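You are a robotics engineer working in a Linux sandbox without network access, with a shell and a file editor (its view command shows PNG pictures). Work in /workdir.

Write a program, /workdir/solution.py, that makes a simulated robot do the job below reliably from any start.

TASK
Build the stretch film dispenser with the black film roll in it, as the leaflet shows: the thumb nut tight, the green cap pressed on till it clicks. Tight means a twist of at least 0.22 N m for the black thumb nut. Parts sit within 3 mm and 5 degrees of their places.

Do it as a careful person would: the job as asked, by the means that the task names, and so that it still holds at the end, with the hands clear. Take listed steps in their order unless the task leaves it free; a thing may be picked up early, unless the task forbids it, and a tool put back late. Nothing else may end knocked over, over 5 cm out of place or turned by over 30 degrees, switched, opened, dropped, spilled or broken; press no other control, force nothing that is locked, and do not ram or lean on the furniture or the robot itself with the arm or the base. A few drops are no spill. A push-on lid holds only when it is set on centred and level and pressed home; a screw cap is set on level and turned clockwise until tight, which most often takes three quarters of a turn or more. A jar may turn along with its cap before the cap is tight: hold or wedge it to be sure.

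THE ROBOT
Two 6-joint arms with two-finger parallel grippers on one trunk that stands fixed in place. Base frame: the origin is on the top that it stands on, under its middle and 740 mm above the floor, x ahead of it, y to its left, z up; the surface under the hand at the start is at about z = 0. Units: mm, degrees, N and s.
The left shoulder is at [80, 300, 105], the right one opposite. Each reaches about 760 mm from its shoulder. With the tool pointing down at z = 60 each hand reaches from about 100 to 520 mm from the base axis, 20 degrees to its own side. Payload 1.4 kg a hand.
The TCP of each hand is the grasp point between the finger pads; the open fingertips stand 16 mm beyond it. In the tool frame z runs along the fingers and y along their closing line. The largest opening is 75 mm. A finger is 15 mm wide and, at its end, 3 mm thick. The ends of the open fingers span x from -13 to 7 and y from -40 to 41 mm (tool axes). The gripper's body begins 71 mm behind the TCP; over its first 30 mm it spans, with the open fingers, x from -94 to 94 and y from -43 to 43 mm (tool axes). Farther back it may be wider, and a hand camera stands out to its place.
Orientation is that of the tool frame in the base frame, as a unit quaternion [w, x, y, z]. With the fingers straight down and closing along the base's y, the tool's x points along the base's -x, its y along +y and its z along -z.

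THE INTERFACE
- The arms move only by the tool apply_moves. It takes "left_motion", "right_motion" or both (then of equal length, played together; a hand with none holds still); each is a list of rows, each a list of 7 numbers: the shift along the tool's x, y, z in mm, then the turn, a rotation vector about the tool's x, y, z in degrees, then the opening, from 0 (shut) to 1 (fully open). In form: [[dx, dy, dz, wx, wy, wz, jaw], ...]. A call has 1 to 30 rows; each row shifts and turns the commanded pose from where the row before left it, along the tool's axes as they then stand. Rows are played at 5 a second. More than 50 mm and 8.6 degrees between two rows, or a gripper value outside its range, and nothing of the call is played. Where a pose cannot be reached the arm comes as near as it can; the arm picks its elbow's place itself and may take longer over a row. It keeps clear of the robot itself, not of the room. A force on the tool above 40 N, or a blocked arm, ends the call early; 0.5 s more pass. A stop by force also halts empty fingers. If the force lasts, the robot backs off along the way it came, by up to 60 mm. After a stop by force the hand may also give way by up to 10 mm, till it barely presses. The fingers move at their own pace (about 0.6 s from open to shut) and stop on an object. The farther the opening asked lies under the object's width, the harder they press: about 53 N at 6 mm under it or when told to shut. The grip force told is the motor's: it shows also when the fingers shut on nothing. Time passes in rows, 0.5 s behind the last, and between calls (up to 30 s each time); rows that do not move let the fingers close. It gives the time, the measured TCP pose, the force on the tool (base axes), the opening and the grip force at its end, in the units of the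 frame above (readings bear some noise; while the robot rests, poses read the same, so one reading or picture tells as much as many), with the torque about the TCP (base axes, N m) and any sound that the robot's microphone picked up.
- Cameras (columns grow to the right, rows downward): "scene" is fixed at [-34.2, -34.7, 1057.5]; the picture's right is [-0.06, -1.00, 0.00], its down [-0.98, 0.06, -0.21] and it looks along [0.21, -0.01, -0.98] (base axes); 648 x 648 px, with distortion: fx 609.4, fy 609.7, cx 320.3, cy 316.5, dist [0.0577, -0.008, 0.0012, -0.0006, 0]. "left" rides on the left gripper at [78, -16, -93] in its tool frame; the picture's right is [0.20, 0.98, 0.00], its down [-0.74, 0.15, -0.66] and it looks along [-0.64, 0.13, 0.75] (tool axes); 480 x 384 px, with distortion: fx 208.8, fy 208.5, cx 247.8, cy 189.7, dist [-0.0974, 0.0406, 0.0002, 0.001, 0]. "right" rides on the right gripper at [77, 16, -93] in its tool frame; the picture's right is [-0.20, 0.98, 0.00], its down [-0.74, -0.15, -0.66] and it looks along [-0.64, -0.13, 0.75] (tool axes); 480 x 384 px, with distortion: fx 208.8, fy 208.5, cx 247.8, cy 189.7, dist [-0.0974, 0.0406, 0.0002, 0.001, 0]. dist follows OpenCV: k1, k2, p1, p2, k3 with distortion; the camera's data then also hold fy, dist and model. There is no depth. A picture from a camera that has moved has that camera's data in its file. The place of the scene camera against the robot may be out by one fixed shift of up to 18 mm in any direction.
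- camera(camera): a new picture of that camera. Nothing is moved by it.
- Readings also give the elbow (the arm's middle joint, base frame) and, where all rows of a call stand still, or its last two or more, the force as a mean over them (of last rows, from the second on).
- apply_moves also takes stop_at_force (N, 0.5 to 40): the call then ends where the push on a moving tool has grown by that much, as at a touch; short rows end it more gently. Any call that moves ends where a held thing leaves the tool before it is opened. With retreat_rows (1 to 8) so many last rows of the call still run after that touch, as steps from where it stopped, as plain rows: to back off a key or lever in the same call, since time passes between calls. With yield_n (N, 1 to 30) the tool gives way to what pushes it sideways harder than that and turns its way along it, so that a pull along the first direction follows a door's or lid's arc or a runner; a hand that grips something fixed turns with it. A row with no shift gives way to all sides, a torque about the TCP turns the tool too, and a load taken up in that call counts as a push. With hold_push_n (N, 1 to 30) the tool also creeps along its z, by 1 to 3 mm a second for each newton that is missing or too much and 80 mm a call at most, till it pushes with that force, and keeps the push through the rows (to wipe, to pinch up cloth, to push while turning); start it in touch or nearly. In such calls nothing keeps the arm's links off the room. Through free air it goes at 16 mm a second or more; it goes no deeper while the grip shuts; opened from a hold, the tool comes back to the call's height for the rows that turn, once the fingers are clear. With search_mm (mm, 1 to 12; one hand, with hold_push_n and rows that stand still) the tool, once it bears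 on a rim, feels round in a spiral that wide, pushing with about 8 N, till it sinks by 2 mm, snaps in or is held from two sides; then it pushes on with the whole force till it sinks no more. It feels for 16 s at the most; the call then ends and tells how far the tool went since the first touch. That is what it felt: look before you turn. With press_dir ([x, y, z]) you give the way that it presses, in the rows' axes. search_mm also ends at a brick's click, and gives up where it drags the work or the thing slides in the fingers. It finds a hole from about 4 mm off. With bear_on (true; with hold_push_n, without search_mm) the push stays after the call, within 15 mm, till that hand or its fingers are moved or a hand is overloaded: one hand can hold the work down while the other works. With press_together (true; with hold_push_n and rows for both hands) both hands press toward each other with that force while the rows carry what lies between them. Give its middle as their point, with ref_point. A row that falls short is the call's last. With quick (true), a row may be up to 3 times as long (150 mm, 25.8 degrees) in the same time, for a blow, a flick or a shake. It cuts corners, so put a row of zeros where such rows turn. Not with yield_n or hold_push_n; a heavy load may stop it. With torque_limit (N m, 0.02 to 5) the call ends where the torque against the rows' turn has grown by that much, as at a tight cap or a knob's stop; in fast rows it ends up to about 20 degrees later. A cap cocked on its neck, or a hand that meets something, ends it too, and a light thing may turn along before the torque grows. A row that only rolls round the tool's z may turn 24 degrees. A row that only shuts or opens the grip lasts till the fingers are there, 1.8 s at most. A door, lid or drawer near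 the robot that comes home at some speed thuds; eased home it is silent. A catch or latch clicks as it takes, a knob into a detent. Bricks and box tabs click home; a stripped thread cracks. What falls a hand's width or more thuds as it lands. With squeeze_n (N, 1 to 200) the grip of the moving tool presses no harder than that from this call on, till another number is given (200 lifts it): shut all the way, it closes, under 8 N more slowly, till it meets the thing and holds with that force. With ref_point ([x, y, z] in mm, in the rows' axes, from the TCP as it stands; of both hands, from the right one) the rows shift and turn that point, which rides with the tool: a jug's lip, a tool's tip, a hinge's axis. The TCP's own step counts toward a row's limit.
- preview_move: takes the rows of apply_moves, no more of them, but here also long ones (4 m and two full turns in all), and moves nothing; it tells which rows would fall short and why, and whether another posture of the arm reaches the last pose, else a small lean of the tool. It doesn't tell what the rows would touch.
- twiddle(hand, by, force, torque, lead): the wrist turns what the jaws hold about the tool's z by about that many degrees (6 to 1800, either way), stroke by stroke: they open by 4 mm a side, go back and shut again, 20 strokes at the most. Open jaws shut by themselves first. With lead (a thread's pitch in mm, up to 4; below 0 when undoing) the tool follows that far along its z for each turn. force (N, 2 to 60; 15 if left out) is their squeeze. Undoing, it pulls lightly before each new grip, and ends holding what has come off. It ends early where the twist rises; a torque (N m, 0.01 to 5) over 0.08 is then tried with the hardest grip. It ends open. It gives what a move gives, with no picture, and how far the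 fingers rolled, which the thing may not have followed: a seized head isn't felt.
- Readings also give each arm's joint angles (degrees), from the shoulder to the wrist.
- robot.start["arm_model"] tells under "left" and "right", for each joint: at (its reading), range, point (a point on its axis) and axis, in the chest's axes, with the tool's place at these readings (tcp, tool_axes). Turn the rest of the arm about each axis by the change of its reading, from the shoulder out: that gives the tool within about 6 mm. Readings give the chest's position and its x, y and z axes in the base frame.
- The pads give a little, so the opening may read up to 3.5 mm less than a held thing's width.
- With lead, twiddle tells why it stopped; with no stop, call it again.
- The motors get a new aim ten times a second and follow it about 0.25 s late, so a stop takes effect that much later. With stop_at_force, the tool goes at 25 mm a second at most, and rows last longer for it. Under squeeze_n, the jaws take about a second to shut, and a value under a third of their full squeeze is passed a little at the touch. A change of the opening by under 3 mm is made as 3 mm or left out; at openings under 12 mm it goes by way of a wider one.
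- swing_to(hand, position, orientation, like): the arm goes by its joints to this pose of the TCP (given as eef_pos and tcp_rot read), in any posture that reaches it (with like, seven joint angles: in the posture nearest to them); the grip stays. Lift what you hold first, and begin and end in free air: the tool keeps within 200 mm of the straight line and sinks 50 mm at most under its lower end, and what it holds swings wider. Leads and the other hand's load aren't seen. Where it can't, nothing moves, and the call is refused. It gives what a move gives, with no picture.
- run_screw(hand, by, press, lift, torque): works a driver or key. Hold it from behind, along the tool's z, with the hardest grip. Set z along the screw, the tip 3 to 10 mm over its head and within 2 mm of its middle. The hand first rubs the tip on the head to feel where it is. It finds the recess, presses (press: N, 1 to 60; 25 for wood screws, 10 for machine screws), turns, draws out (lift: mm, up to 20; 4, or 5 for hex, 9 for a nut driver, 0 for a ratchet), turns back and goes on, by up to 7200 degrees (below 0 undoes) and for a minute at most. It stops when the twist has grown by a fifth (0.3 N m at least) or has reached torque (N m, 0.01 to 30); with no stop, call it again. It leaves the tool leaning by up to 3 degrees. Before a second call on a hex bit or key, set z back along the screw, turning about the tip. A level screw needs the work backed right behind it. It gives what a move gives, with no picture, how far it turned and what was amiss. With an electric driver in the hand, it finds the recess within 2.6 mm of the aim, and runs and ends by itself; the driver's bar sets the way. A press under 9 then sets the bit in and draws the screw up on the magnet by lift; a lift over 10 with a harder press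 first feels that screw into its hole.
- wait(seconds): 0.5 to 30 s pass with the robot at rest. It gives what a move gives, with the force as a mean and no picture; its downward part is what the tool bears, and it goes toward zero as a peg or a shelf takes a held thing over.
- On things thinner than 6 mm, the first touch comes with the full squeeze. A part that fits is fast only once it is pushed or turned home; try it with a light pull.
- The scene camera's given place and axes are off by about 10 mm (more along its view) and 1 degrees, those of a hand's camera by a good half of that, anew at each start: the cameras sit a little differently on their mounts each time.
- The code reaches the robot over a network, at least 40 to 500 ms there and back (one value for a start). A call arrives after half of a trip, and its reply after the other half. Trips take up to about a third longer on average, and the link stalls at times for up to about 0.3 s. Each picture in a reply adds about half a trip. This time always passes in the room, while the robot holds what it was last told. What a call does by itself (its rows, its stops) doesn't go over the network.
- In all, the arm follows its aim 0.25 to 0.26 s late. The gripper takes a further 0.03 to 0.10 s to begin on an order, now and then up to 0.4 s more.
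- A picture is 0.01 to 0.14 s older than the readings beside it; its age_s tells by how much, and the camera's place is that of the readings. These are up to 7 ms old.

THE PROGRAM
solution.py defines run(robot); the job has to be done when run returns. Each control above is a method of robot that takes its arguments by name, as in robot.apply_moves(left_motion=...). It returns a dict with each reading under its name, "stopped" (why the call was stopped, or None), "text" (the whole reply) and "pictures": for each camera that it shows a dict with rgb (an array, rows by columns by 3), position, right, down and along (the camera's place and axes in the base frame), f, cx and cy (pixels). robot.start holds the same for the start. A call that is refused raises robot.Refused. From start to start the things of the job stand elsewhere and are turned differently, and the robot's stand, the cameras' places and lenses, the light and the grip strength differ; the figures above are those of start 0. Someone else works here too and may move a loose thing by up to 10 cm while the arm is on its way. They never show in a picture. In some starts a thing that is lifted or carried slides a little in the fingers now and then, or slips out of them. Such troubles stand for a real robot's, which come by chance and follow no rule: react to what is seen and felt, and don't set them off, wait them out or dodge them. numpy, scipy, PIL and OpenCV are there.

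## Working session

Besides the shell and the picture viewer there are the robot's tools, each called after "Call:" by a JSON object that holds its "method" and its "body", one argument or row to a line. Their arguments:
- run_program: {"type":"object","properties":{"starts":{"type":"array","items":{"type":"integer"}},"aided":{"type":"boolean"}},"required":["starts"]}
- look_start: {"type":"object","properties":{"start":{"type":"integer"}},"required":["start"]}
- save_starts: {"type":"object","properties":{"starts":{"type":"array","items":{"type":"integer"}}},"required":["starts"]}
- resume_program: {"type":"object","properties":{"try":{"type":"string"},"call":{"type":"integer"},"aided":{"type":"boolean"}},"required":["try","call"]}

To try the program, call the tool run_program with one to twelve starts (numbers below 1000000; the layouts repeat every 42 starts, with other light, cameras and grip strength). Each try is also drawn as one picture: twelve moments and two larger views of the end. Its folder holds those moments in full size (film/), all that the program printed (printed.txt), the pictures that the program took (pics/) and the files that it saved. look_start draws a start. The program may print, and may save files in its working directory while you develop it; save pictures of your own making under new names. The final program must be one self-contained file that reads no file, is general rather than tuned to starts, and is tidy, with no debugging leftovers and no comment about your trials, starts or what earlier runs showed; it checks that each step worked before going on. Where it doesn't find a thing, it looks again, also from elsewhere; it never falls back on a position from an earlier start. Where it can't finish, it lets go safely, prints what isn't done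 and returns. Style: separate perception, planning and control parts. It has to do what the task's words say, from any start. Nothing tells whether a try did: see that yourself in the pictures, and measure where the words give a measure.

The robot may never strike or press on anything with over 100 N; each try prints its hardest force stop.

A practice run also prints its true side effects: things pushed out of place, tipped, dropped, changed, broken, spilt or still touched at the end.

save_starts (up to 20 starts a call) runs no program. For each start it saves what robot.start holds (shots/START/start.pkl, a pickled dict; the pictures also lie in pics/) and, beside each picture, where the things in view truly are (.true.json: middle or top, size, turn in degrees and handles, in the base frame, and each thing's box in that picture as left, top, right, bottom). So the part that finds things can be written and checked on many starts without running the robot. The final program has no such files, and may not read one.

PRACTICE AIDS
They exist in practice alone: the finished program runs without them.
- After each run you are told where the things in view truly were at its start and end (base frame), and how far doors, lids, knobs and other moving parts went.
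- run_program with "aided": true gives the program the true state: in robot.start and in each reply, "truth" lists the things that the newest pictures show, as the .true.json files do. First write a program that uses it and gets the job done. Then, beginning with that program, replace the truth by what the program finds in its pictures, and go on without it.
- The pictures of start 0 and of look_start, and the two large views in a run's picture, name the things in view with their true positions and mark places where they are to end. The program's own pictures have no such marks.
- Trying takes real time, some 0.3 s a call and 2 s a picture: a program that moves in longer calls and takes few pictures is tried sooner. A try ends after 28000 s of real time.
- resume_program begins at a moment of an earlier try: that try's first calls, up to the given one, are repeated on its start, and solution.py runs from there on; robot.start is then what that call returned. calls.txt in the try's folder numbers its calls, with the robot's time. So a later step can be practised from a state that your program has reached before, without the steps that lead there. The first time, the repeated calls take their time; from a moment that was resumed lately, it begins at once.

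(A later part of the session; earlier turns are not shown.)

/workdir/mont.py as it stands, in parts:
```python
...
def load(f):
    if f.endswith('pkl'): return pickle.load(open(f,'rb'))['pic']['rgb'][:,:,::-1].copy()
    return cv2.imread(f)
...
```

```bash
cd /workdir; cat src/s1_models.py; cat src/s2_vision.py; cat lib.py; cat solution.py; cat mont.py
```

```text
from s0_geometry import *  # BUILD: drop

# ======================================================================================
# Knowledge: the shapes of the kit and of the hand
# ======================================================================================

# Samples on the edges of a body: place, direction, a direction toward the body's inside, the way in
# which the colour changes on going inside (zeros: any way), and how much each sample counts.
Edges = namedtuple("Edges", "points along inward tint weight")

ANY = (0.0, 0.0, 0.0)
DARKER = (-0.58, -0.58, -0.58)
REDDER = (1.0, 0.0, 0.0)
BLUER = (0.0, 0.0, 1.0)


def edges_of(points, along, inward, tint=ANY, weight=1.0):
    points = np.asarray(points, float)
    spread = [np.broadcast_to(np.asarray(v, float), points.shape) for v in (along, inward, tint)]
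    return Edges(points, *spread, np.broadcast_to(np.asarray(weight, float), len(points)))


def joined(groups):
    return Edges(*(np.concatenate(column) for column in zip(*groups)))


def line_edges(a, b, step, inward, tint=ANY, weight=1.0):
    a, b = np.asarray(a, float), np.asarray(b, float)
    count = max(1, round(np.linalg.norm(b - a) / step))
    return edges_of(a + np.outer((np.arange(count) + 0.5) / count, b - a), unit(b - a), inward, tint, weight)


@dataclass(frozen=True)
class Round:
    """An upright cylinder. top, side and foot weigh its upper rim, its outline and its lower rim."""

    radius: float
    low: float
    high: float
    centre: tuple = (0.0, 0.0)
    top: float = 1.0
    side: float = 1.0
    foot: float = 1.0
    tint: tuple = ANY

    def distance(self, points):
        radial = np.hypot(points[..., 0] - self.centre[0], points[..., 1] - self.centre[1]) - self.radius
        axial = np.maximum(self.low - points[..., 2], points[..., 2] - self.high)
        return np.hypot(np.maximum(radial, 0), np.maximum(axial, 0)) + np.minimum(np.maximum(radial, axial), 0)

    def span(self, eye, rays, grow):
        """Where the lines eye + s * rays enter and leave the solid, grown by some mm."""
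        offset = eye[:2] - self.centre
        a = (rays[:, :2] ** 2).sum(1) + 1e-12
        b = rays[:, :2] @ offset
        root = b * b - a * (offset @ offset - (self.radius + grow) ** 2)
        half = np.sqrt(np.maximum(root, 0))
        enter, leave = slab_span(eye[2], rays[:, 2], self.low - grow, self.high + grow)
        return np.maximum(enter, (-b - half) / a), np.where(root > 0, np.minimum(leave, (half - b) / a), -np.inf)

    def edges(self, eye, step):
        offset = eye[:2] - self.centre
        facing = np.arctan2(offset[1], offset[0])
        graze = np.arccos(min(self.radius / (np.linalg.norm(offset) + 1e-9), 1.0))
        count = int(np.clip(2 * np.pi * self.radius / step, 10, 48))
        angles = facing + 2 * np.pi * (np.arange(count) + 0.5) / count
        out = np.c_[np.cos(angles), np.sin(angles), np.zeros(count)]
        rim = self.radius * out + (*self.centre, 0)
        along = np.cross(UP, out)
        groups = [edges_of(rim + self.high * UP, along, -out, self.tint, self.top),
                  edges_of(rim + self.low * UP, along, -out, self.tint, self.foot)]
        for angle in (facing - graze, facing + graze):
            out = np.array([np.cos(angle), np.sin(angle), 0.0])
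            foot = self.radius * out + (*self.centre, 0)
            groups.append(line_edges(foot + self.low * UP, foot + self.high * UP, step, -out, self.tint, self.side))
        return joined(groups)


@dataclass(frozen=True)
class Block:
    """An upright box with half sizes along x and y. top and foot weigh its upper and lower edges."""

    half: tuple
    low: float
    high: float
    centre: tuple = (0.0, 0.0)
    top: float = 1.0
    foot: float = 0.0
    tint: tuple = ANY

    def distance(self, points):
        middle = (*self.centre, (self.low + self.high) / 2)
        beyond = np.abs(points - middle) - (*self.half, (self.high - self.low) / 2)
        return np.linalg.norm(np.maximum(beyond, 0), axis=-1) + np.minimum(beyond.max(-1), 0)

    def span(self, eye, rays, grow):
        bounds = [(c - h, c + h) for c, h in zip(self.centre, self.half)] + [(self.low, self.high)]
        spans = [slab_span(eye[k], rays[:, k], low - grow, high + grow) for k, (low, high) in enumerate(bounds)]
        return np.max([s[0] for s in spans], axis=0), np.min([s[1] for s in spans], axis=0)

    def edges(self, eye, step):
        corners = np.array([(1, 1), (-1, 1), (-1, -1), (1, -1)]) * self.half + self.centre
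        groups = []
        for a, b in zip(corners, np.roll(corners, -1, axis=0)):
            inward = np.cross(UP, unit((*(b - a), 0)))
            for height, weight in ((self.high, self.top), (self.low, self.foot)):
                groups.append(line_edges((*a, height), (*b, height), step, inward, self.tint, weight))
        return joined(groups)


def slab_span(start, slope, low, high):
    slope = np.where(np.abs(slope) < 1e-9, 1e-9, slope)
    first, second = (low - start) / slope, (high - start) / slope
    return np.minimum(first, second), np.maximum(first, second)


@dataclass(frozen=True)
class Body:
    """A rigid thing: solids, and marks (flat rims, such as the mouths of holes) that only show."""

    name: str
    solids: tuple
    marks: tuple = ()

    @property
    def height(self):
        return max(solid.high for solid in self.solids)

    def distance(self, points):
        return np.min([solid.distance(points) for solid in self.solids], axis=0)

    def hides(self, eye, points, grow):
        """Which points lie behind this body as seen from the eye, all in the body's frame."""
        hidden = np.zeros(len(points), bool)
        for solid in self.solids:
            enter, leave = solid.span(eye, points - eye, grow)
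            hidden |= (enter < leave) & (enter < 1) & (leave > 0)
        return hidden

    def edges(self, eye, step):
        found = joined([item.edges(eye, step) for item in self.solids + self.marks])
        keep = (found.weight > 0) & ~self.hides(eye, found.points, -0.15)
        return Edges(*(column[keep] for column in found))


def mouth(radius, height, centre=(0.0, 0.0), tint=DARKER, weight=1.0):
    return Round(radius, height, height, centre, top=weight, side=0, foot=0, tint=tint)


# The base's own y runs from the post to the spindle.
SPINDLE, POST = (0.0, 43.0), (0.0, -43.0)
SPINDLE_TOP, POST_TOP = 196.0, 180.0
BASE = Body("dispenser base", (
    Block((55, 95), 0, 14, tint=BLUER),
    Round(4, 14, SPINDLE_TOP - 1, SPINDLE, top=0, foot=0.5),
    Round(4, 36, POST_TOP - 1, POST, top=0, foot=0),
    Round(9, 14, 36, POST, top=0.5, side=0.5, foot=0.5)))
BOARD = Body("wooden board", (Block((85, 75), 0, 8, tint=REDDER),))


class Fingers:
    """The two fingers at one opening, in the tool's frame."""

    OUTER = np.array([(6.45, 3.23, 14), (6.45, 7.5, -10), (6.55, 18.9, -38), (6.7, 22.1, -46)])
    INNER = np.array([(-7.4, 0.25, 14), (-16.7, 0.26, 4), (-28.8, 1.0, -10), (-56.5, 2.9, -40)])
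    TIP = np.array([(6.9, 0.7, 16), (6.9, 1.7, 16)])
    HULLS = (np.array([(6.5, 0, 16), (6.5, 3, 16), (-5.5, 0, 16), (-5.5, 3, 16), (6.5, 0, -10), (6.5, 7.5, -10),
                       (-29, 1, -10), (-29, 7.5, -10)]),
             np.array([(6.5, 0, -10), (6.5, 7.5, -10), (-29, 1, -10), (-29, 7.5, -10), (6.5, 1, -64), (6.5, 33, -64),
                       (-78, 3, -64), (-78, 24, -64)]))

    def __init__(self, gap):
        self.gap = gap

    def placed(self, points, side):
        return (points + (0, self.gap / 2, 0)) * (1, side, 1)

    def hides(self, eye, points, grow):
        return np.zeros(len(points), bool)

    def edges(self, eye, step):
        groups = []
        for side in (1, -1):
            outlines = [(self.OUTER, (0, -side, 0)), (self.TIP, (0, 0, -1))]
            if self.gap / 2 - side * eye[1] > 15:
                outlines.append((self.INNER, (0, side, 0)))
            for outline, inward in outlines:
                corners = self.placed(outline, side)
                groups += [line_edges(a, b, step, inward, DARKER) for a, b in zip(corners, corners[1:])]
        return joined(groups)

    def hulls(self):
        slides = np.array([(x, y, z) for x in (6, -94) for y in (-72, 72) for z in (-63, -78)], float)
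        return [self.placed(hull, side) for hull in self.HULLS for side in (1, -1)] + [slides]
from s1_models import *  # BUILD: drop

# ======================================================================================
# Perception: pictures and the fitting of bodies to them
# ======================================================================================


class View:
    """One picture, its lens, and the camera's pose as told. Points are in the camera's frame."""

    def __init__(self, name, picture):
        self.name = name
        self.rgb = np.asarray(picture["rgb"], np.float32)
        self.size = np.array(self.rgb.shape[1::-1])
        self.focal = np.array([picture["f"], picture.get("fy", picture["f"])], float)
        self.centre = np.array([picture["cx"], picture["cy"]], float)
        self.distortion = np.array(picture.get("dist", np.zeros(5)), float)
        axes = np.column_stack([picture["right"], picture["down"], picture["along"]])
        self.told = pose(picture["position"], Rotation.from_matrix(axes).as_matrix())
        self.joints = None
        self.gap = None
        self.covered = np.zeros(self.rgb.shape[:2], np.uint8)

    def project(self, points):
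        depth = np.maximum(points[..., 2], 1e-3)
        x, y = np.clip(points[..., 0] / depth, -2, 2), np.clip(points[..., 1] / depth, -2, 2)
        k1, k2, p1, p2, k3 = self.distortion
        r2 = x * x + y * y
        gain = 1 + r2 * (k1 + r2 * (k2 + r2 * k3))
        bent = np.stack([x * gain + 2 * p1 * x * y + p2 * (r2 + 2 * x * x),
                         y * gain + 2 * p2 * x * y + p1 * (r2 + 2 * y * y)], axis=-1)
        return bent * self.focal + self.centre

    def rays(self, pixels):
        lens = np.array([[self.focal[0], 0, self.centre[0]], [0, self.focal[1], self.centre[1]], [0, 0, 1]])
        flat = cv2.undistortPointsIter(np.asarray(pixels, float).reshape(-1, 1, 2), lens, self.distortion,
                                       None, None, (3, 30, 1e-9)).reshape(-1, 2)
        return np.c_[flat, np.ones(len(flat))]

    def shows(self, pixels, border=3):
        """Which pixels lie in the picture and not under the hand's own fingers."""
        inside = ((pixels >= border) & (pixels <= self.size - 1 - border)).all(-1)
        return inside & (self.at(self.covered, pixels) == 0)

    def at(self, image, pixels):
        index = np.clip(np.rint(pixels), 0, self.size - 1).astype(int)
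        return image[index[..., 1], index[..., 0]]

    def cover(self, hulls, border):
        """Marks convex hulls of points as hiding what lies behind them."""
        self.covered[:] = 0
        for hull in hulls:
            pairs = hull[:, None] + np.linspace(0, 1, 5)[:, None, None, None] * (hull[None] - hull[:, None])
            outline = cv2.convexHull(np.rint(self.project(pairs.reshape(-1, 3))).astype(np.int32))
            cv2.fillConvexPoly(self.covered, outline, 1)
        self.covered = cv2.dilate(self.covered, cv2.getStructuringElement(cv2.MORPH_ELLIPSE, (2 * border + 1,) * 2))

    def outline(self, frame, edges):
        """Pixels of a body's edge samples and their normals toward the inside."""
        points = carry(frame, edges.points)
        pixels = self.project(points)
        along = unit(self.project(points + 0.1 * edges.along @ frame[:3, :3].T) - pixels)
        normals = along[..., ::-1] * (1, -1)
        inward = self.project(points + 0.1 * edges.inward @ frame[:3, :3].T) - pixels
        return pixels, normals * np.where((inward * normals).sum(-1) < 0, -1, 1)[..., None]

    def strengths(self, pixels, normals, tints, reach):
        """Offsets along the normals, and how much of an edge of the wanted tint lies at each."""
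        offsets = np.arange(-reach - 1, reach + 1.01, 0.5)
        total = 0
        for aside in (-1.5, -0.5, 0.5, 1.5):
            places = (pixels + aside * normals[:, ::-1] * (1, -1))[:, None] + offsets[:, None] * normals[:, None]
            places = places.astype(np.float32)
            total = total + cv2.remap(self.rgb, places[..., 0], places[..., 1], cv2.INTER_CUBIC,
                                      borderMode=cv2.BORDER_REPLICATE) / 4
        slope = (total[:, 4:] - total[:, :-4] + total[:, 3:-1] - total[:, 1:-3]) / 3
        slope /= 2 * np.sqrt(np.maximum(total.mean(1, keepdims=True), 0) + 10)
        tinted = np.maximum((slope * tints[:, None]).sum(2), 0)
        return offsets[2:-2], np.where(tints.any(1)[:, None], tinted, np.linalg.norm(slope, axis=2))

    def nearest_edges(self, pixels, normals, tints, spread):
        """For each sample, the offset and the strength of the likeliest edge within about spread pixels."""
        offsets, strength = self.strengths(pixels, normals, tints, int(2 * spread + 2))
        left, middle, right = strength[:, :-2], strength[:, 1:-1], strength[:, 2:]
        peaks = middle * ((middle >= left) & (middle >= right))
        best = (np.sqrt(peaks) * np.exp(-0.5 * (offsets[1:-1] / (1.8 * spread)) ** 2)).argmax(1)
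        left, middle, right, peak = (a[np.arange(len(best)), best] for a in (left, middle, right, peaks))
        refined = np.clip(0.25 * (right - left) / np.maximum(2 * middle - left - right, 1e-6), -0.5, 0.5)
        return offsets[1:-1][best] + refined, peak


SAMPLE_PIXELS = 5.0
EDGE_NOISE = 0.55
FAINT_EDGE = 0.45

# The fitted values and their covariance, and per body the share and the number of samples that met an edge.
Fit = namedtuple("Fit", "values covariance support count")


def visible_edges(view, bodies, frames, index):
    """The edge samples of one body that nothing hides, and their pixels and normals."""
    body, frame = bodies[index], frames[index]
    eye = inverse(frame)[:3, 3]
    edges = body.edges(eye, SAMPLE_PIXELS * np.linalg.norm(eye) / view.focal[0])
    pixels, normals = view.outline(frame, edges)
    points = carry(frame, edges.points)
    keep = view.shows(pixels) & (points[:, 2] > 20)
    for other, (blocker, place) in enumerate(zip(bodies, frames)):
        if other != index:
            local = inverse(place)
            keep &= ~blocker.hides(local[:3, 3], carry(local, points), 1.5 * np.linalg.norm(local[:3, 3]) / view.focal[0])
    return Edges(*(column[keep] for column in edges)), pixels[keep], normals[keep]


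def fit_bodies(view, bodies, place, fitted, mean, covariance, start=None, spreads=(2.5, 1.6, 1.0, 0.8)):
    """Finds the values at which the first `fitted` bodies lie on the picture's edges.

    place(values) gives every body's pose in the camera's frame; the other bodies only hide.
    mean and covariance are what is known beforehand.
    """
    values = np.array(mean if start is None else start, float)
    prior = information = np.linalg.inv(covariance)
    support, count = np.zeros(fitted), np.zeros(fitted)
    for spread in spreads:
        frames = place(values)
        groups = [visible_edges(view, bodies, frames, k) for k in range(fitted)]
        edges = joined([g[0] for g in groups])
        if len(edges.points) == 0:
            break
        pixels, normals = (np.concatenate([g[k] for g in groups]) for k in (1, 2))
        owner = np.concatenate([np.full(len(g[1]), k) for k, g in enumerate(groups)])
        offsets, strength = view.nearest_edges(pixels, normals, edges.tint, spread)
        slopes = []
        for nudge in 0.01 * np.eye(len(values)):
            moved = np.concatenate([carry(frame, g[0].points) for frame, g in zip(place(values + nudge), groups)])
            slopes.append(100 * ((view.project(moved) - pixels) * normals).sum(1))
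        jacobian = np.array(slopes).T
        trust = edges.weight * np.minimum(strength / FAINT_EDGE, 1) ** 2
        step = np.zeros(len(values))
        for scale in (2.0, 1.2, 0.8, 0.6, 0.5):
            weight = trust / (1 + ((offsets - jacobian @ step) / (scale * spread)) ** 2) / EDGE_NOISE ** 2
            information = prior + jacobian.T @ (jacobian * weight[:, None])
            step = np.linalg.solve(information, jacobian.T @ (weight * offsets) + prior @ (mean - values))
        values = values + step
        met = edges.weight * (np.abs(offsets - jacobian @ step) < 0.8) * (strength > FAINT_EDGE / 2)
        count = np.bincount(owner, met, fitted)
        support = count / np.maximum(np.bincount(owner, edges.weight, fitted), 1)
    return Fit(values, np.linalg.inv(information), support, count)
import numpy as np, pickle, os
from scipy.spatial.transform import Rotation as Rot
def rx(a): return Rot.from_euler('x',a,degrees=True).as_matrix()
def ry(a): return Rot.from_euler('y',a,degrees=True).as_matrix()
def rz(a): return Rot.from_euler('z',a,degrees=True).as_matrix()
DOWN=np.diag([-1.,1,-1])
def lean(az,tilt,roll=0): return rz(az)@ry(-tilt)@DOWN@rz(roll)
def rv(R): return Rot.from_matrix(R).as_rotvec(degrees=True)
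def vr(v): return Rot.from_rotvec(v,degrees=True).as_matrix()
def quat(q): return Rot.from_quat([q[1],q[2],q[3],q[0]]).as_matrix()
class Kin:
    IDX=[0,1,3,4,5,6]
    def __init__(s,start,side):
        m=start['arm_model'][side]; c=np.array(start['chest position']); s.side=side
        s.at=np.array(m['at'])[s.IDX]; s.pt=np.array(m['point'])[s.IDX]+c
        s.ax=np.array(m['axis'])[s.IDX]; s.ax/=np.linalg.norm(s.ax,axis=1)[:,None]
        s.rng=np.array(m['range'])[s.IDX]; s.tcp=np.array(m['tcp'])+c
        s.R=Rot.from_matrix(np.array(m['tool_axes']).T).as_matrix()
    def fk(s,q,full=False):
        R=np.eye(3); t=np.zeros(3); P=[];A=[]
        for i in range(6):
            P.append(R@s.pt[i]+t); A.append(R@s.ax[i])
            Ri=vr(s.ax[i]*(q[i]-s.at[i])); t=t+R@(s.pt[i]-Ri@s.pt[i]); R=R@Ri
        p=R@s.tcp+t; Rt=R@s.R
        return (p,Rt,np.array(P),np.array(A)) if full else (p,Rt)
    def ik(s,p,R,q0=None):
        q=np.array(s.at if q0 is None else q0,float)
        for it in range(60):
            pp,RR,P,A=s.fk(q,True)
            e=np.r_[p-pp,3*rv(R@RR.T)]
            if np.abs(e).max()<1e-3: break
            J=np.vstack([np.cross(A,pp-P).T*np.pi/180,3*A.T])
            d=np.linalg.solve(J.T@J+1e-2*np.eye(6),J.T@e); d*=min(1,15/np.abs(d).max()); q+=d
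        return q,np.abs(e).max(),np.minimum(q-s.rng[:,0],s.rng[:,1]-q).min()
class Arm:
    def __init__(s,robot,side):
        s.robot=robot; s.side=side; s.kin=Kin(robot.start,side); s.jaw=1.; s.take(robot.start); s.n=0
    def take(s,r):
        s.r=r; s.p=np.array(r[s.side+'_eef_pos']); s.R=quat(r[s.side+'_tcp_rot']); s.q=np.array(r[s.side+'_joint angles'])[Kin.IDX]
        s.f=np.array(r[s.side+'_force']); s.gap=r[s.side+'_finger_gap']; s.tq=np.array(r[s.side+'_wrist_torque'])
    def rows(s,p,R,mm=25,deg=7,p0=None,R0=None):
        p0=s.p if p0 is None else p0; R0=s.R if R0 is None else R0
        w=rv(R0.T@R); n=max(1,int(np.ceil(max(np.linalg.norm(p-p0)/mm,np.linalg.norm(w)/deg))))
        return [[*((R0@vr(w*i/n)).T@(p-p0)/n),*(w/n),s.jaw] for i in range(n)]
    def play(s,rows,**k):
        for i in range(0,len(rows),30):
            r=s.robot.apply_moves(**{s.side+'_motion':[[float(x) for x in row] for row in rows[i:i+30]]},**k); s.take(r)
            if r['stopped']: print('STOPPED',r['stopped']); break
        return r
    def go(s,p,R=None,fine=0,mm=25,**k):
        p=np.array(p,float); R=s.R if R is None else R
        r=s.play(s.rows(p,R,mm),**k)
        for i in range(fine): r=s.play(s.rows(p,R))
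        return r
    def grip(s,jaw,**k):
        s.jaw=jaw; return s.play([[0,0,0,0,0,0,jaw]],**k)
    def shot(s,tag,cam=None):
        cam=cam or s.side
        r=s.robot.camera(camera=cam); pic=r['pictures'][cam]
        os.makedirs('d',exist_ok=True)
        pickle.dump(dict(pic=pic,p=s.p,R=s.R,q=s.q,gap=s.gap,f=s.f,side=s.side,cam=cam,truth=r.get('truth')),open(f'd/{s.side[0]}{s.n:03d}_{tag}.pkl','wb')); s.n+=1
        return r
import sys; sys.path.insert(0,'/workdir')
from lib import *
def run(robot):
    L=Arm(robot,'left'); R=Arm(robot,'right')
    for A in (L,R): A.go(A.p+[-10,0,90],lean(0,22))
    A=R
    A.go([380,-250,400],lean(10,70)); 
    p=np.array([200,60,520.]); eye=robot.start['pictures']['scene']['position']
    def face(roll):
        d=p-eye; d/=np.linalg.norm(d); z=np.array([.35,1,0]); z-=d*(z@d); z/=np.linalg.norm(z)
        return np.column_stack([d,np.cross(z,d),z])@rz(roll)
    for roll in (0,90,0,-90):
        Rr=face(roll); print(A.kin.ik(p,Rr,A.q))
        A.go(p,Rr,fine=1)
        for j in (1,.3): A.grip(j); A.shot(f'r{roll}_{j}','scene')
import sys,pickle,glob,numpy as np,cv2
def load(f):
    if f.endswith('pkl'): return pickle.load(open(f,'rb'))['pic']['rgb'][:,:,::-1].copy()
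    return cv2.imread(f)
def mont(ims,names,cols,scale,out,gamma=1):
    T=[]
    for im,n in zip(ims,names):
        if gamma!=1: im=(255*(im/255.)**gamma).astype(np.uint8)
        im=cv2.resize(im,None,fx=scale,fy=scale,interpolation=cv2.INTER_CUBIC if scale>1 else cv2.INTER_AREA)
        cv2.putText(im,n,(4,14),0,.5,(0,255,255),1); T.append(im)
    h=max(t.shape[0] for t in T); w=max(t.shape[1] for t in T); rows=(len(T)+cols-1)//cols
    W=np.zeros((rows*h,cols*w,3),np.uint8)
    for i,t in enumerate(T): W[i//cols*h:i//cols*h+t.shape[0],i%cols*w:i%cols*w+t.shape[1]]=t
    cv2.imwrite(out,W)
if __name__=='__main__':
    cols=int(sys.argv[1]); scale=float(sys.argv[2]); fs=sys.argv[3:]
    mont([load(f) for f in fs],[f.split('/')[-1][:-4] for f in fs],cols,scale,'v/m.png',.8)
```

View /workdir/start0/pics/000_scene.png

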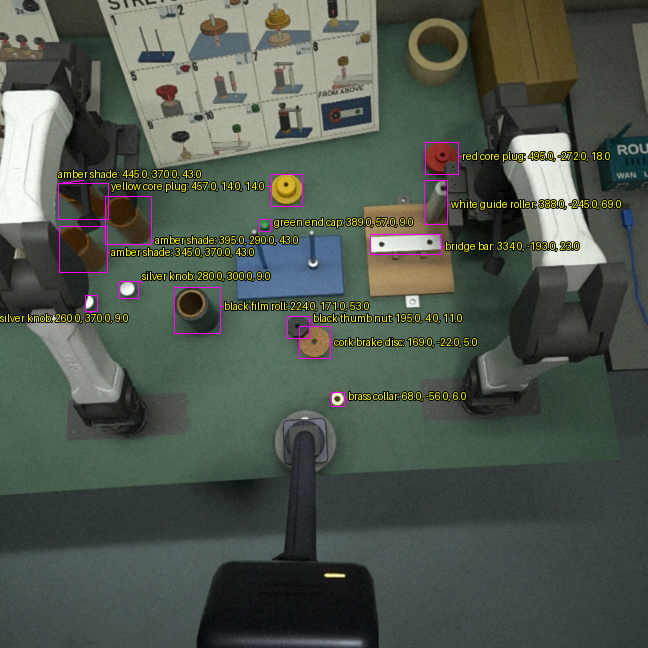

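```bash
cd /workdir; cat shots/0/pics/000_scene.true.json | python3 -c "
import json,sys
d=json.load(sys.stdin)
print(type(d))
for t in (d if isinstance(d,list) else d.get('things',d)): print(t)
"; ls runs/005_start0 runs/005_start0/d; cat t9.py | head -60; cat t3.py | head -70
```

```text
<class 'dict'>
{'name': 'cork brake disc', 'centre': [169.0, -22.0, 5.0], 'size': [54.0, 54.0, 10.0], 'yaw': 90.0, 'tilt': 0, 'foot_top_z': [0.0, 10.0], 'box': [299, 326, 330, 358]}
{'name': 'yellow core plug', 'centre': [457.0, 14.0, 14.0], 'size': [58.0, 58.0, 28.0], 'yaw': 161.0, 'tilt': 0, 'foot_top_z': [0.0, 28.0], 'box': [271, 174, 302, 206]}
{'name': 'black film roll', 'centre': [224.0, 171.0, 53.0], 'size': [56.0, 56.0, 105.0], 'yaw': 63.0, 'tilt': 0, 'foot_top_z': [0.0, 105.0], 'box': [174, 287, 220, 333]}
{'name': 'red core plug', 'centre': [495.0, -272.0, 18.0], 'size': [58.0, 58.0, 36.0], 'yaw': -116.0, 'tilt': 0, 'foot_top_z': [0.0, 36.0], 'box': [425, 142, 458, 174]}
{'name': 'white guide roller', 'centre': [388.0, -245.0, 69.0], 'size': [26.0, 26.0, 123.0], 'yaw': -90.0, 'tilt': 0, 'foot_top_z': [8.0, 131.0], 'box': [424, 180, 447, 224]}
{'name': 'bridge bar', 'centre': [334.0, -193.0, 23.0], 'size': [124.0, 28.0, 10.0], 'yaw': -91.0, 'tilt': 0, 'foot_top_z': [18.0, 28.0], 'box': [370, 234, 441, 254]}
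{'name': 'brass collar', 'centre': [68.0, -56.0, 6.0], 'size': [22.0, 22.0, 12.0], 'yaw': 101.0, 'tilt': 0, 'foot_top_z': [0.0, 12.0], 'box': [331, 392, 344, 406]}
{'name': 'black thumb nut', 'centre': [195.0, 4.0, 11.0], 'size': [40.0, 40.0, 20.0], 'yaw': -48.0, 'tilt': 8, 'foot_top_z': [-2.0, 24.0], 'box': [287, 316, 309, 338]}
{'name': 'green end cap', 'centre': [389.0, 57.0, 9.0], 'size': [18.0, 18.0, 17.0], 'yaw': 179.0, 'tilt': 0, 'foot_top_z': [0.0, 17.0], 'box': [259, 219, 270, 231]}
{'name': 'amber shade', 'centre': [395.0, 290.0, 43.0], 'size': [55.0, 55.0, 85.0], 'yaw': 90.0, 'tilt': 0, 'foot_top_z': [0.0, 85.0], 'box': [105, 196, 151, 244]}
{'name': 'amber shade', 'centre': [445.0, 370.0, 43.0], 'size': [55.0, 55.0, 85.0], 'yaw': 90.0, 'tilt': 0, 'foot_top_z': [0.0, 85.0], 'box': [58, 183, 108, 219]}
{'name': 'amber shade', 'centre': [345.0, 370.0, 43.0], 'size': [55.0, 55.0, 85.0], 'yaw': 90.0, 'tilt': 0, 'foot_top_z': [0.0, 85.0], 'box': [59, 226, 107, 272]}
{'name': 'silver knob', 'centre': [280.0, 300.0, 9.0], 'size': [26.0, 26.0, 18.0], 'yaw': 90.0, 'tilt': 0, 'foot_top_z': [0.0, 18.0], 'box': [119, 281, 138, 298]}
{'name': 'silver knob', 'centre': [260.0, 370.0, 9.0], 'size': [26.0, 26.0, 18.0], 'yaw': 90.0, 'tilt': 0, 'foot_top_z': [0.0, 18.0], 'box': [85, 295, 97, 311]}
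{'name': 'brass sleeve', 'centre': [435.0, 485.0, 15.0], 'size': [47.0, 47.0, 30.0], 'yaw': 90.0, 'tilt': 0, 'foot_top_z': [0.0, 30.0]}
{'name': 'brass sleeve', 'centre': [435.0, 570.0, 15.0], 'size': [47.0, 47.0, 30.0], 'yaw': 90.0, 'tilt': 0, 'foot_top_z': [0.0, 30.0]}
runs/005_start0:
calls.txt
d
film
film.png
pics
printed.txt
solution.py

runs/005_start0/d:
l000_up.pkl
l001_b100_240_22_0.pkl
l002_sc.pkl
l003_b100_200_12_0.pkl
l004_sc.pkl
l005_b100_160_5_0.pkl
l006_sc.pkl
l007_b60_170_15_0.pkl
l008_sc.pkl
l009_b100_170_30_0.pkl
l010_sc.pkl
l011_b100_230_30_25.pkl
l012_sc.pkl
l013_b100_230_30_-25.pkl
l014_sc.pkl
l015_b50_240_25_0.pkl
l016_sc.pkl
l017_b0_240_25_0.pkl
l018_sc.pkl
l019_oth.pkl
l020_b0_222_20_0.pkl
l021_sc.pkl
l022_oth.pkl
l023_b0_222_35_0.pkl
l024_sc.pkl
l025_oth.pkl
l026_b0_300_38_0.pkl
l027_sc.pkl
l028_oth.pkl
l029_b0_235_30_35.pkl
l030_sc.pkl
l031_oth.pkl
l032_b0_235_30_-35.pkl
l033_sc.pkl
l034_oth.pkl
l035_b100_240_22_0.pkl
l036_sc.pkl
l037_jaw0.75.pkl
l038_jaw0.5.pkl
l039_jaw0.25.pkl
l040_jaw0.pkl
r000_up.pkl
r001_b100_240_22_0.pkl
r002_sc.pkl
r003_b100_200_12_0.pkl
r004_sc.pkl
r005_b100_160_5_0.pkl
r006_sc.pkl
r007_b60_170_15_0.pkl
r008_sc.pkl
r009_b100_170_30_0.pkl
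r010_sc.pkl
r011_b100_230_30_25.pkl
r012_sc.pkl
r013_b100_230_30_-25.pkl
r014_sc.pkl
r015_b50_240_25_0.pkl
r016_sc.pkl
r017_b0_240_25_0.pkl
r018_sc.pkl
r019_oth.pkl
r020_b0_222_20_0.pkl
r021_sc.pkl
r022_oth.pkl
r023_b0_222_35_0.pkl
r024_sc.pkl
r025_oth.pkl
r026_b0_300_38_0.pkl
r027_sc.pkl
r028_oth.pkl
r029_b0_235_30_35.pkl
r030_sc.pkl
r031_oth.pkl
r032_b0_235_30_-35.pkl
r033_sc.pkl
r034_oth.pkl
r035_b100_240_22_0.pkl
r036_sc.pkl
r037_jaw0.75.pkl
r038_jaw0.5.pkl
r039_jaw0.25.pkl
r040_jaw0.pkl
# offline: finger outline from many mounts and openings
import sys,pickle,glob; sys.path.insert(0,'src')
from s0_geometry import *
from vis import View, profiles
from lib import quat
from mont import mont
np.set_printoptions(suppress=True,linewidth=200,precision=2)
obs=[]
for s in range(40):
    st=pickle.load(open(f'shots/{s}/start.pkl','rb'))
    for side in ('left','right'):
        v=View(st['pictures'][side]); T=pose(st[side+'_eef_pos'],quat(st[side+'_tcp_rot'])); obs.append((v,inverse(T)@pose(v.t,v.R),st[side+'_finger_gap'],(s,side)))
for f in sorted(glob.glob('runs/005_start0/d/*jaw*'))+sorted(glob.glob('runs/005_start0/d/*_b*_0.pkl'))[::2]:
    d=pickle.load(open(f,'rb')); v=View(d['pic']); obs.append((v,inverse(pose(d['p'],d['R']))@pose(v.t,v.R),d['gap'],(0,d['side'])))
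ids=sorted({o[3] for o in obs})
ZO=np.array([14,8,2,-4,-10,-18,-28,-38,-46.]); ZI=np.array([14,4,-10,-25,-40.])
g0=np.r_[np.full(9,6.5),np.interp(-ZO,[-16,0,50],[2.5,6,28]),np.interp(-ZI,[-16,40],[-5,-57]),np.interp(-ZI,[-16,40],[0,3]),6.5,0,16]
def model(g,gap):
    O=np.c_[g[:9],g[9:18],ZO]; I=np.c_[g[18:23],g[23:28],ZI]; P=[];T=[];N=[]
    for sg in(1,-1):
        for L,inw,n in((O,-1,2),(I,1,4)):
            for a,b in zip(L[:-1],L[1:]):
                for k in range(n):
                    P.append(((a+(b-a)*(k+.5)/n)+[0,gap/2,0])*[1,sg,1]); T.append(unit(b-a)*[1,sg,1]); N.append([0,inw*sg,0])
        P.append([g[28],sg*(gap/2+1.2),g[30]]); T.append([0,1,0]); N.append([0,0,-1])
    return np.array(P),np.array(T),np.array(N,float)
def proj(v,C,P): return v.project(P,C[:3,:3],C[:3,3])
g=g0.copy(); M={i:np.zeros(6) for i in ids}
for v,C,gap,i in obs[:80]:
    P,T,N=model(g,gap); u=proj(v,C,P); n=unit(proj(v,C,P+T)-u)[:,::-1]*[1,-1]; n*=np.sign(((proj(v,C,P+N)-u)*n).sum(1))[:,None]
    gr=cv2.GaussianBlur(np.log(v.rgb.mean(2)+10).astype(np.float32),(0,0),2); gy,gx=np.gradient(gr); best=(-1e9,)
    for dx in range(-20,21):
        for dy in range(-20,21):
            q=(u+[dx,dy]).round().astype(int); sc=np.clip(-(gx[q[:,1],q[:,0]]*n[:,0]+gy[q[:,1],q[:,0]]*n[:,1]),-.05,.08).sum()
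            if sc>best[0]: best=(sc,dx,dy)
    M[i][:2]=-np.array(best[1:])*.55
for sig in (4,3,2,1.5,1,1,.8,.8):
    rows=[];rhs=[]; nG=len(g); A=np.zeros((nG+6*len(ids),)*2); b=np.zeros(len(A)); R=[]
    for v,C0,gap,i in obs:
        if gap<10: continue
        P,T,N=model(g,gap); C=C0@twist(M[i]); u=proj(v,C,P); n=unit(proj(v,C,P+T)-u)[:,::-1]*[1,-1]; n*=np.sign(((proj(v,C,P+N)-u)*n).sum(1))[:,None]
        s,d=profiles(v,u,n,int(2*sig+2),1); e=np.maximum(0,-d.sum(2)/1.7); sc=e*np.exp(-s**2/(2*(1.5*sig)**2)); sc[:,1:-1]*=(e[:,1:-1]>=e[:,2:])&(e[:,1:-1]>=e[:,:-2]); k=sc[:,1:-1].argmax(1)+1; a=np.arange(len(k))
        off=s[k]+.25*(e[a,k+1]-e[a,k-1])/np.maximum(2*e[a,k]-e[a,k+1]-e[a,k-1],1e-6); w=np.clip(e[a,k]/1.,0,1)**2*(sc[a,k]>0)/(1+(off/(sig/2))**2)/.4**2; off=np.clip(off,-9,9)
        if gap<60: w*=(P[:,1]*C0[1,3]<0)|(N[:,1]*P[:,1]<=0)
        J=[((proj(v,C,model(g+np.eye(nG)[j]*.1,gap)[0])-u)*n).sum(1)*10 for j in range(nG)]+[((proj(v,C0@twist(M[i]+np.eye(6)[j]*.01),P)-u)*n).sum(1)*100 for j in range(6)]
        J=np.array(J).T; ix=np.r_[np.arange(nG),nG+6*ids.index(i)+np.arange(6)]; A[np.ix_(ix,ix)]+=J.T@(J*w[:,None]); b[ix]+=J.T@(w*off); R.append(np.abs(off[w>.5]))
    pr=np.r_[np.full(nG,3.),np.tile([4,4,4,.7,.7,.7],len(ids))]; pr[30]=.02; pr[28]=.5; pr[:9]=.3; x=np.r_[g-g0,np.concatenate([M[i] for i in ids])]
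    dx=np.linalg.solve(A+np.diag(pr**-2.),b-x/pr**2); g+=dx[:nG]
    for j,i in enumerate(ids): M[i]+=dx[nG+6*j:][:6]
    print(sig,np.median(np.concatenate(R)))
print(np.c_[g[:9],g[9:18],ZO],np.c_[g[18:23],g[23:28],ZI],g[28:])
for side in('left','right'):
    m=np.array([M[i] for i in ids if i[1]==side]); print(side,m.mean(0),m.std(0),np.abs(m).max(0),M[(0,side)])
ims=[]
for v,C0,gap,i in obs[2:6]+obs[80:84:2]+obs[84:88:2]:
    im=cv2.resize((255*(v.rgb[:,:,::-1]/255)**.6).astype(np.uint8),None,fx=2,fy=2,interpolation=cv2.INTER_CUBIC)
    for p in proj(v,C0@twist(M[i]),model(g,gap)[0]): cv2.circle(im,tuple(((p+.5)*2-.5).round().astype(int)),1,(0,255,255),-1)
    ims.append(im[260:620,160:800])
mont(ims,['']*8,3,1,'v/m.png')
from lib import *; from vis import *; from mont import mont
import glob
from scipy.optimize import least_squares
G0=dict(h=13.5,y1=43,y2=-43,zs=35,z2=180,r=4,rs=9,hx=55,hy=95,bx=329,by=-199,bhx=86,bhy=74,x1=0,x2=0,z1=196)
def model(eye,G):
    c=np.array([305,15.]); c1=c+[G['x1'],G['y1']]; c2=c+[G['x2'],G['y2']]
    E=[('plate',e) for e in box_edges(eye,c,G['hx'],G['hy'],0.5,G['h']-.5)]
    E+=[('rod',e) for e in side_edges(eye,c1,G['r'],20,188)+side_edges(eye,c2,G['r'],40,172)]
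    E+=[('tip',arc(eye,c1,3,G['z1'],130,230,3)),('tip',arc(eye,c2,3,G['z2'],130,230,3)),('tip',arc(eye,c2,G['rs'],G['zs'],0,360,10)),('tip',arc(eye,c2,G['rs'],G['h'],-70,70,4)),('tip',arc(eye,c1,G['r'],G['h'],-50,50,2))]
    E+=[('board',e) for e in box_edges(eye,np.array([G['bx'],G['by']]),G['bhx'],G['bhy'],8,8)]
    return np.vstack([e[0] for _,e in E]),np.vstack([e[1] for _,e in E]),np.concatenate([[k]*len(e[0]) for k,e in E])
def fit(v,G,eye0=None,coarse=True):
    R,t=v.R.copy(),v.t.copy(); eye=t.copy() if eye0 is None else eye0
    f=v.rgb.astype(np.float32); sm=f.sum(2)+20
    dark=cv2.dilate(cv2.morphologyEx((cv2.blur(f.max(2),(3,3))<48).astype(np.uint8),cv2.MORPH_OPEN,np.ones((5,5))),np.ones((7,7)))
    if coarse:
        blue=cv2.GaussianBlur(np.clip(((f[...,2]-f[...,0])/sm-.08)*10,-.5,1),(0,0),1)
        g=np.array([[305+x,15+y,13] for x in np.linspace(-52,52,9) for y in np.linspace(-92,92,14)])
        o=np.array([[305+x,15+y,13] for x in (-65,65) for y in np.linspace(-92,92,14)]+[[305+x,15+y,13] for y in (-105,105) for x in np.linspace(-52,52,9)])
        best=(-1e9,)
        for a in np.arange(-8,8.1,.5):
          for b in np.arange(-8,8.1,.5):
            R2=R@vr([a,b,0]); sc=0
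            for pts,sg in((g,1),(o,-2)):
                u=v.project(pts,R2,t); sc+=sg*map_coordinates(blue,[u[:,1],u[:,0]],order=1,cval=.2).sum()
            if sc>best[0]: best=(sc,R2)
        R=best[1]
    for L,sig in [(10,5),(8,3),(5,2),(4,1.2),(3,1),(3,.8)]:
        P,T,K=model(eye,G); u=v.project(P,R,t); tg=v.project(P+.5*T,R,t)-u; tg/=np.linalg.norm(tg,axis=1)[:,None]+1e-9; n=np.c_[tg[:,1],-tg[:,0]]
        ok=(u[:,0]>3)&(u[:,0]<v.w-4)&(u[:,1]>3)&(u[:,1]<v.h-4); ui=np.clip(u.round().astype(int),0,[v.w-1,v.h-1]); ok&=dark[ui[:,1],ui[:,0]]==0
        if sig>1.5: ok&=(K=='plate')|(K=='board')
        s,d=profiles(v,u,n,L); g=np.linalg.norm(d,axis=2)
        g[K=='plate']=np.abs(d[K=='plate']@np.array([-.4,-.4,.8]))*2
        sc=g*np.exp(-s**2/(2*(sig*1.5)**2)); sc[:,1:-1]*=(g[:,1:-1]>=g[:,2:])&(g[:,1:-1]>=g[:,:-2]); i=np.clip(sc[:,1:-1].argmax(1)+1,1,len(s)-2); a=np.arange(len(i))
        off=s[i]+.25*(g[a,i+1]-g[a,i-1])/np.maximum(2*g[a,i]-g[a,i+1]-g[a,i-1],1e-6); w=np.clip(g[a,i]/.5,0,1)*ok*(sc[a,i]>0)
        tgt=u+np.clip(off,-L,L)[:,None]*n
        def res(x):
            R2=R@vr(x[:3]); t2=t+x[3:]
            return np.r_[w*((v.project(P,R2,t2)-tgt)*n).sum(1),(t2-v.t)/30]
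        r=least_squares(res,np.zeros(6),loss='cauchy',f_scale=sig/2.5); R=R@vr(r.x[:3]); t=t+r.x[3:]
    return R,t,tgt,n,w,r.fun[:-3],eye
if __name__=='__main__':
    fs=sorted(glob.glob('runs/005_start0/d/*_b*.pkl')); D=[pickle.load(open(f,'rb')) for f in fs]; V=[View(d['pic']) for d in D]; G=dict(G0)
    for it in range(3):
        F=[fit(v,G) for v in V]; keys=[k for k in G if k not in('hy',)]
        good=[i for i,f in enumerate(F) if (np.abs(f[5])[f[4]>.3]<.7).mean()>.7]
        n0=[len(model(F[i][6],G)[0]) for i in good]
        def res(x):
            G2=dict(G); G2.update(zip(keys,x[:len(keys)])); out=[]
            for j,i in enumerate(good):
                R,t,tgt,n,w,_,eye=F[i]; y=x[len(keys)+6*j:][:6]; P=model(eye,G2)[0]
                if len(P)!=len(w): P=model(eye,G)[0]
                out.append(w*((V[i].project(P,R@vr(y[:3]),t+y[3:])-tgt)*n).sum(1))
            return np.concatenate(out)
        r=least_squares(res,np.r_[[G[k] for k in keys],np.zeros(6*len(good))],loss='cauchy',f_scale=.3,max_nfev=8); G.update(zip(keys,r.x)); print(len(good),{k:round(float(x),2) for k,x in G.items()})
    ims=[]
    for f,v,d,(R,t,tgt,n,w,rs,eye) in zip(fs,V,D,F):
        print(f[-24:],'dt',(t-v.t).round(1),'drot(tool)',rv(d['R'].T@R@v.R.T@d['R']).round(2),'inl %.2f'%(np.abs(rs)[w>.3]<.7).mean(),'mad %.2f'%np.median(np.abs(rs)[w>.3]),d['q'])
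        im=cv2.resize(v.rgb[:,:,::-1],None,fx=2,fy=2,interpolation=cv2.INTER_CUBIC); u=v.project(model(eye,G)[0],R,t)
        for p,ww,e in zip(u,w,rs): cv2.circle(im,tuple(((p+.5)*2-.5).round().astype(int)),1,(0,0,255) if ww<.3 or abs(e)>.7 else (0,255,255),-1)
        ims.append(im[:500,150:800])
    mont(ims[:15:2]+ims[15::4],[f[-20:] for f in fs[:15:2]+fs[15::4]],3,1,'v/m.png')
```

```bash
cd /workdir; grep -l -i "sag\|grav" t*.py; cat t5.py | head -50; echo ------; cat t6.py | head -50; python3 -c "
import pickle
st=pickle.load(open('shots/0/start.pkl','rb'))
print(st.keys()); print(st['arm_model']['left']); print(st['pictures']['left'].keys()); print(st['text'][:1500] if 'text' in st else None)"
```

```text
t5.py
from lib import *; from vis import *; from mont import mont
import glob, t3
from scipy.optimize import least_squares
st=pickle.load(open('shots/0/start.pkl','rb')); KIN={s:Kin(st,s) for s in ('left','right')}
G0=dict(h=14,y1=43,y2=-43,zs=35,z2=179,r=3.9,rs=8.8,hx=55,hy=95,bx=328,by=-199,bhx=85,bhy=76,x1=0,x2=0,z1=196,near=1,far=0,bz=8)
def rect(eye,c,hx,hy,z,near,far,n):
    out=[]; C=np.array([(hx,hy),(-hx,hy),(-hx,-hy),(hx,-hy)])+c
    for i in range(4):
        a,b=C[i],C[(i+1)%4]; d=b-a; nn=np.array([d[1],-d[0]])/np.linalg.norm(d); ins=near if (eye[:2]-a)@nn>0 else far
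        out.append(seg([*(a-ins*nn),z],[*(b-ins*nn),z],n[i%2]))
    return out
def model(eye,G):
    c=np.array([305,15.]); c1=c+[G['x1'],G['y1']]; c2=c+[G['x2'],G['y2']]
    E=[('plate',e) for e in rect(eye,c,G['hx'],G['hy'],G['h'],G['near'],G['far'],(14,24))]
    E+=[('rod',e) for e in side_edges(eye,c1,G['r'],20,188)+side_edges(eye,c2,G['r'],40,172)]
    E+=[('tip',arc(eye,c1,3,G['z1'],130,230,3)),('tip',arc(eye,c2,3,G['z2'],130,230,3)),('tip',arc(eye,c2,G['rs'],G['zs'],0,360,10)),('tip',arc(eye,c2,G['rs'],G['h'],-70,70,4)),('tip',arc(eye,c1,G['r'],G['h'],-50,50,2))]
    E+=[('board',e) for e in rect(eye,np.array([G['bx'],G['by']]),G['bhx'],G['bhy'],G['bz'],0,0,(20,20))]
    return np.vstack([e[0] for _,e in E]),np.vstack([e[1] for _,e in E]),np.concatenate([[k]*len(e[0]) for k,e in E])
def match(v,G,R,t,eye,L,sig):
    f=v.rgb.astype(np.float32)
    dark=cv2.dilate(cv2.morphologyEx((cv2.blur(f.max(2),(3,3))<40).astype(np.uint8),cv2.MORPH_OPEN,np.ones((7,7))),np.ones((7,7)))
    P,T,K=model(eye,G); u=v.project(P,R,t); tg=v.project(P+.5*T,R,t)-u; tg/=np.linalg.norm(tg,axis=1)[:,None]+1e-9; n=np.c_[tg[:,1],-tg[:,0]]
    ok=(u[:,0]>3)&(u[:,0]<v.w-4)&(u[:,1]>3)&(u[:,1]<v.h-4); ui=np.clip(u.round().astype(int),0,[v.w-1,v.h-1]); ok&=dark[ui[:,1],ui[:,0]]==0
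    s,d=profiles(v,u,n,L); g=np.linalg.norm(d,axis=2)
    g[K=='plate']=np.maximum(0,d[K=='plate']@np.array([0,0,1.])); g[K=='board']=np.maximum(0,d[K=='board']@np.array([1.,0,0]))
    sc=g*np.exp(-s**2/(2*(sig*1.5)**2)); sc[:,1:-1]*=(g[:,1:-1]>=g[:,2:])&(g[:,1:-1]>=g[:,:-2]); i=np.clip(sc[:,1:-1].argmax(1)+1,1,len(s)-2); a=np.arange(len(i))
    off=s[i]+.25*(g[a,i+1]-g[a,i-1])/np.maximum(2*g[a,i]-g[a,i+1]-g[a,i-1],1e-6); w=np.clip(g[a,i]/.5,0,1)*ok*(sc[a,i]>0)
    return u+np.clip(off,-L,L)[:,None]*n,n,w,K
def campose(d,v,x):
    p,Rt,P,A=d['fk']; w=(A*x[:6,None]).sum(0); dt=np.radians((np.cross(A,v.t-P)*x[:6,None]).sum(0))
    sag=x[12:15]*d['arm']; w=w+(A[1:4]*sag[:,None]).sum(0); dt=dt+np.radians((np.cross(A[1:4],v.t-P[1:4])*sag[:,None]).sum(0))
    return vr(w+Rt@x[6:9])@v.R, v.t+dt+Rt@x[9:12]
if __name__=='__main__':
    fs=sorted(glob.glob('runs/005_start0/d/*_b*.pkl')); D=[pickle.load(open(f,'rb')) for f in fs]; V=[View(d['pic']) for d in D]; G=dict(G0)
    for d in D:
        d['fk']=KIN[d['side']].fk(d['q'],True); p,Rt,P,A=d['fk']; cm=p+Rt@[-44,0,-110]
        d['arm']=np.array([np.cross(cm-P[j],[0,0,-1])@A[j] for j in (1,2,3)])/300
    X={'left':np.zeros(15),'right':np.zeros(15)}
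    X['left'][6:12]=[-.1,.7,2.,0,0,0]; X['right'][6:12]=[-.3,1,.6,0,0,0]
    off={'left':[6,4,-5],'right':[2,2,-12]}
    poses=[(vr(d['R']@X[d['side']][6:9])@v.R,v.t+off[d['side']]) for d,v in zip(D,V)]
    prior=np.r_[[2]*6,[.6]*3,[4]*3,[1]*3]; keys=[k for k in G if k not in('hy','hx','x1','bz')]; nk=len(keys)
    for L,sig in [(6,3),(5,2),(4,1.5),(3,1),(3,.8)]:
        M=[match(v,G,R,t,v.t,L,sig) for v,(R,t) in zip(V,poses)]
        def res(x):
            G2=dict(G); G2.update(zip(keys,x[:nk])); X2={'left':x[nk:nk+15],'right':x[nk+15:]}; out=[]
            for d,v,(tgt,n,w,K) in zip(D,V,M):
                out.append(w*((v.project(model(v.t,G2)[0],*campose(d,v,X2[d['side']]))-tgt)*n).sum(1))
            return np.concatenate(out+[x[nk:]/np.r_[prior,prior]*.5,(x[:nk]-[G0[k] for k in keys])*.3])
        r=least_squares(res,np.r_[[G[k] for k in keys],X['left'],X['right']],loss='cauchy',f_scale=sig/2,max_nfev=6)
------
from lib import *; from vis import *; from mont import mont
ims=[]
for side in ('left','right'):
    acc=[]
    for s in range(40):
        st=pickle.load(open(f'shots/{s}/start.pkl','rb')); p=st['pictures'][side]; v=View(p); R=quat(st[side+'_tcp_rot']); t=np.array(st[side+'_eef_pos'])
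        if s<8: print(side,s,((v.t-t)@R).round(1),(R.T@v.R)[:,2].round(3),v.f,v.c,v.k[:2],v.rgb.shape)
for f in ['l035_b100_240_22_0','l038_jaw0.5','r035_b100_240_22_0','r038_jaw0.5']:
    d=pickle.load(open(f'runs/005_start0/d/{f}.pkl','rb')); v=View(d['pic']); sc=3
    im=cv2.resize(v.rgb[:,:,::-1],None,fx=sc,fy=sc,interpolation=cv2.INTER_CUBIC); im=(255*(im/255.)**.55).astype(np.uint8); g=d['gap']/2
    for sg in (1,-1):
        P=np.array([(6.5,sg*g,-60),(6.5,sg*g,16),(-5,sg*g,16),(-57,sg*g,-40),(-5,sg*g,16),(6.5,sg*g,16),(6.5,sg*(g+3),16),(6.5,sg*(g+33),-60)])
        u=((v.project(d['p']+P@d['R'].T)+.5)*sc-.5).astype(np.int32); cv2.polylines(im,[u],False,(0,255,255),1)
    ims.append(im[130*sc:384*sc,80*sc:400*sc])
mont(ims,['']*4,2,1,'v/m.png')
dict_keys(['stopped', 'text', 't', 'left_eef_pos', 'left_tcp_rot', 'left_force', 'left_wrist_torque', 'left_finger_gap', 'left_finger_force', 'left_joint angles', 'left_elbow', 'right_eef_pos', 'right_tcp_rot', 'right_force', 'right_wrist_torque', 'right_finger_gap', 'right_finger_force', 'right_joint angles', 'right_elbow', 'chest position', 'chest axes', 'pictures', 'arm_model'])
{'at': [0.4, 25.34, 0.0, 73.6, 81.86, 89.86, 0.42], 'range': [[-148.0, 173.0], [-88.0, 118.0], [0.0, 0.0], [2.0, 175.0], [-88.0, 88.0], [2.0, 178.0], [-118.0, 118.0]], 'point': [[60.0, 300.0, -40.9], [80.0, 299.8, 0.0], [80.0, 299.8, 0.0], [193.0, 299.0, 238.6], [444.3, 297.3, 259.9], [482.8, 297.0, 185.3], [442.8, 297.2, 150.6]], 'axis': [[0.0, 0.0, -1.0], [0.007, 1.0, 0.0], [0.0, 0.0, 0.0], [0.007, 1.0, 0.0], [0.007, 1.0, 0.0], [0.9999, -0.007, -0.0138], [0.0139, 0.0024, 0.9999]], 'slides': [False, False, False, False, False, False, False], 'tcp': [397.0, 296.9, 20.2], 'tool_axes': [[-0.9999, -0.0003, 0.0139], [-0.0004, 1.0, -0.0024], [-0.0139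, -0.0024, -0.9999]]}
dict_keys(['position', 'right', 'down', 'along', 'f', 'cx', 'cy', 'fy', 'dist', 'model', 'age_s', 'rgb'])
t: 0.0
left_eef_pos: [397.1, 296.8, 125.2]
left_tcp_rot: [-0.007, 0.0, 1.0, -0.001]
left_force: [-0.5, -1.0, -0.3]
left_wrist_torque: [-0.02, 0.03, 0.01]
left_finger_gap: 75.0
left_finger_force: 0.1
left_joint angles: [0.4, 25.3, 0.0, 73.6, 81.9, 89.9, 0.4]
left_elbow: [193.1, 299.0, 343.8]
right_eef_pos: [304.6, -296.9, 125.9]
right_tcp_rot: [-0.008, -0.001, 1.0, 0.003]
right_force: [-0.1, 0.9, -0.3]
right_wrist_torque: [-0.01, -0.04, 0.0]
right_finger_gap: 75.0
right_finger_force: 0.0
right_joint angles: [0.5, 4.4, 0.0, 100.0, 76.5, 89.7, 0.4]
right_elbow: [100.1, -299.9, 368.0]
chest position: [0.2, 0.1, 104.9]
chest axes: [[1.0, 0.0, 0.0], [0.0, 1.0, 0.0], [0.0, 0.0, 1.0]]
```

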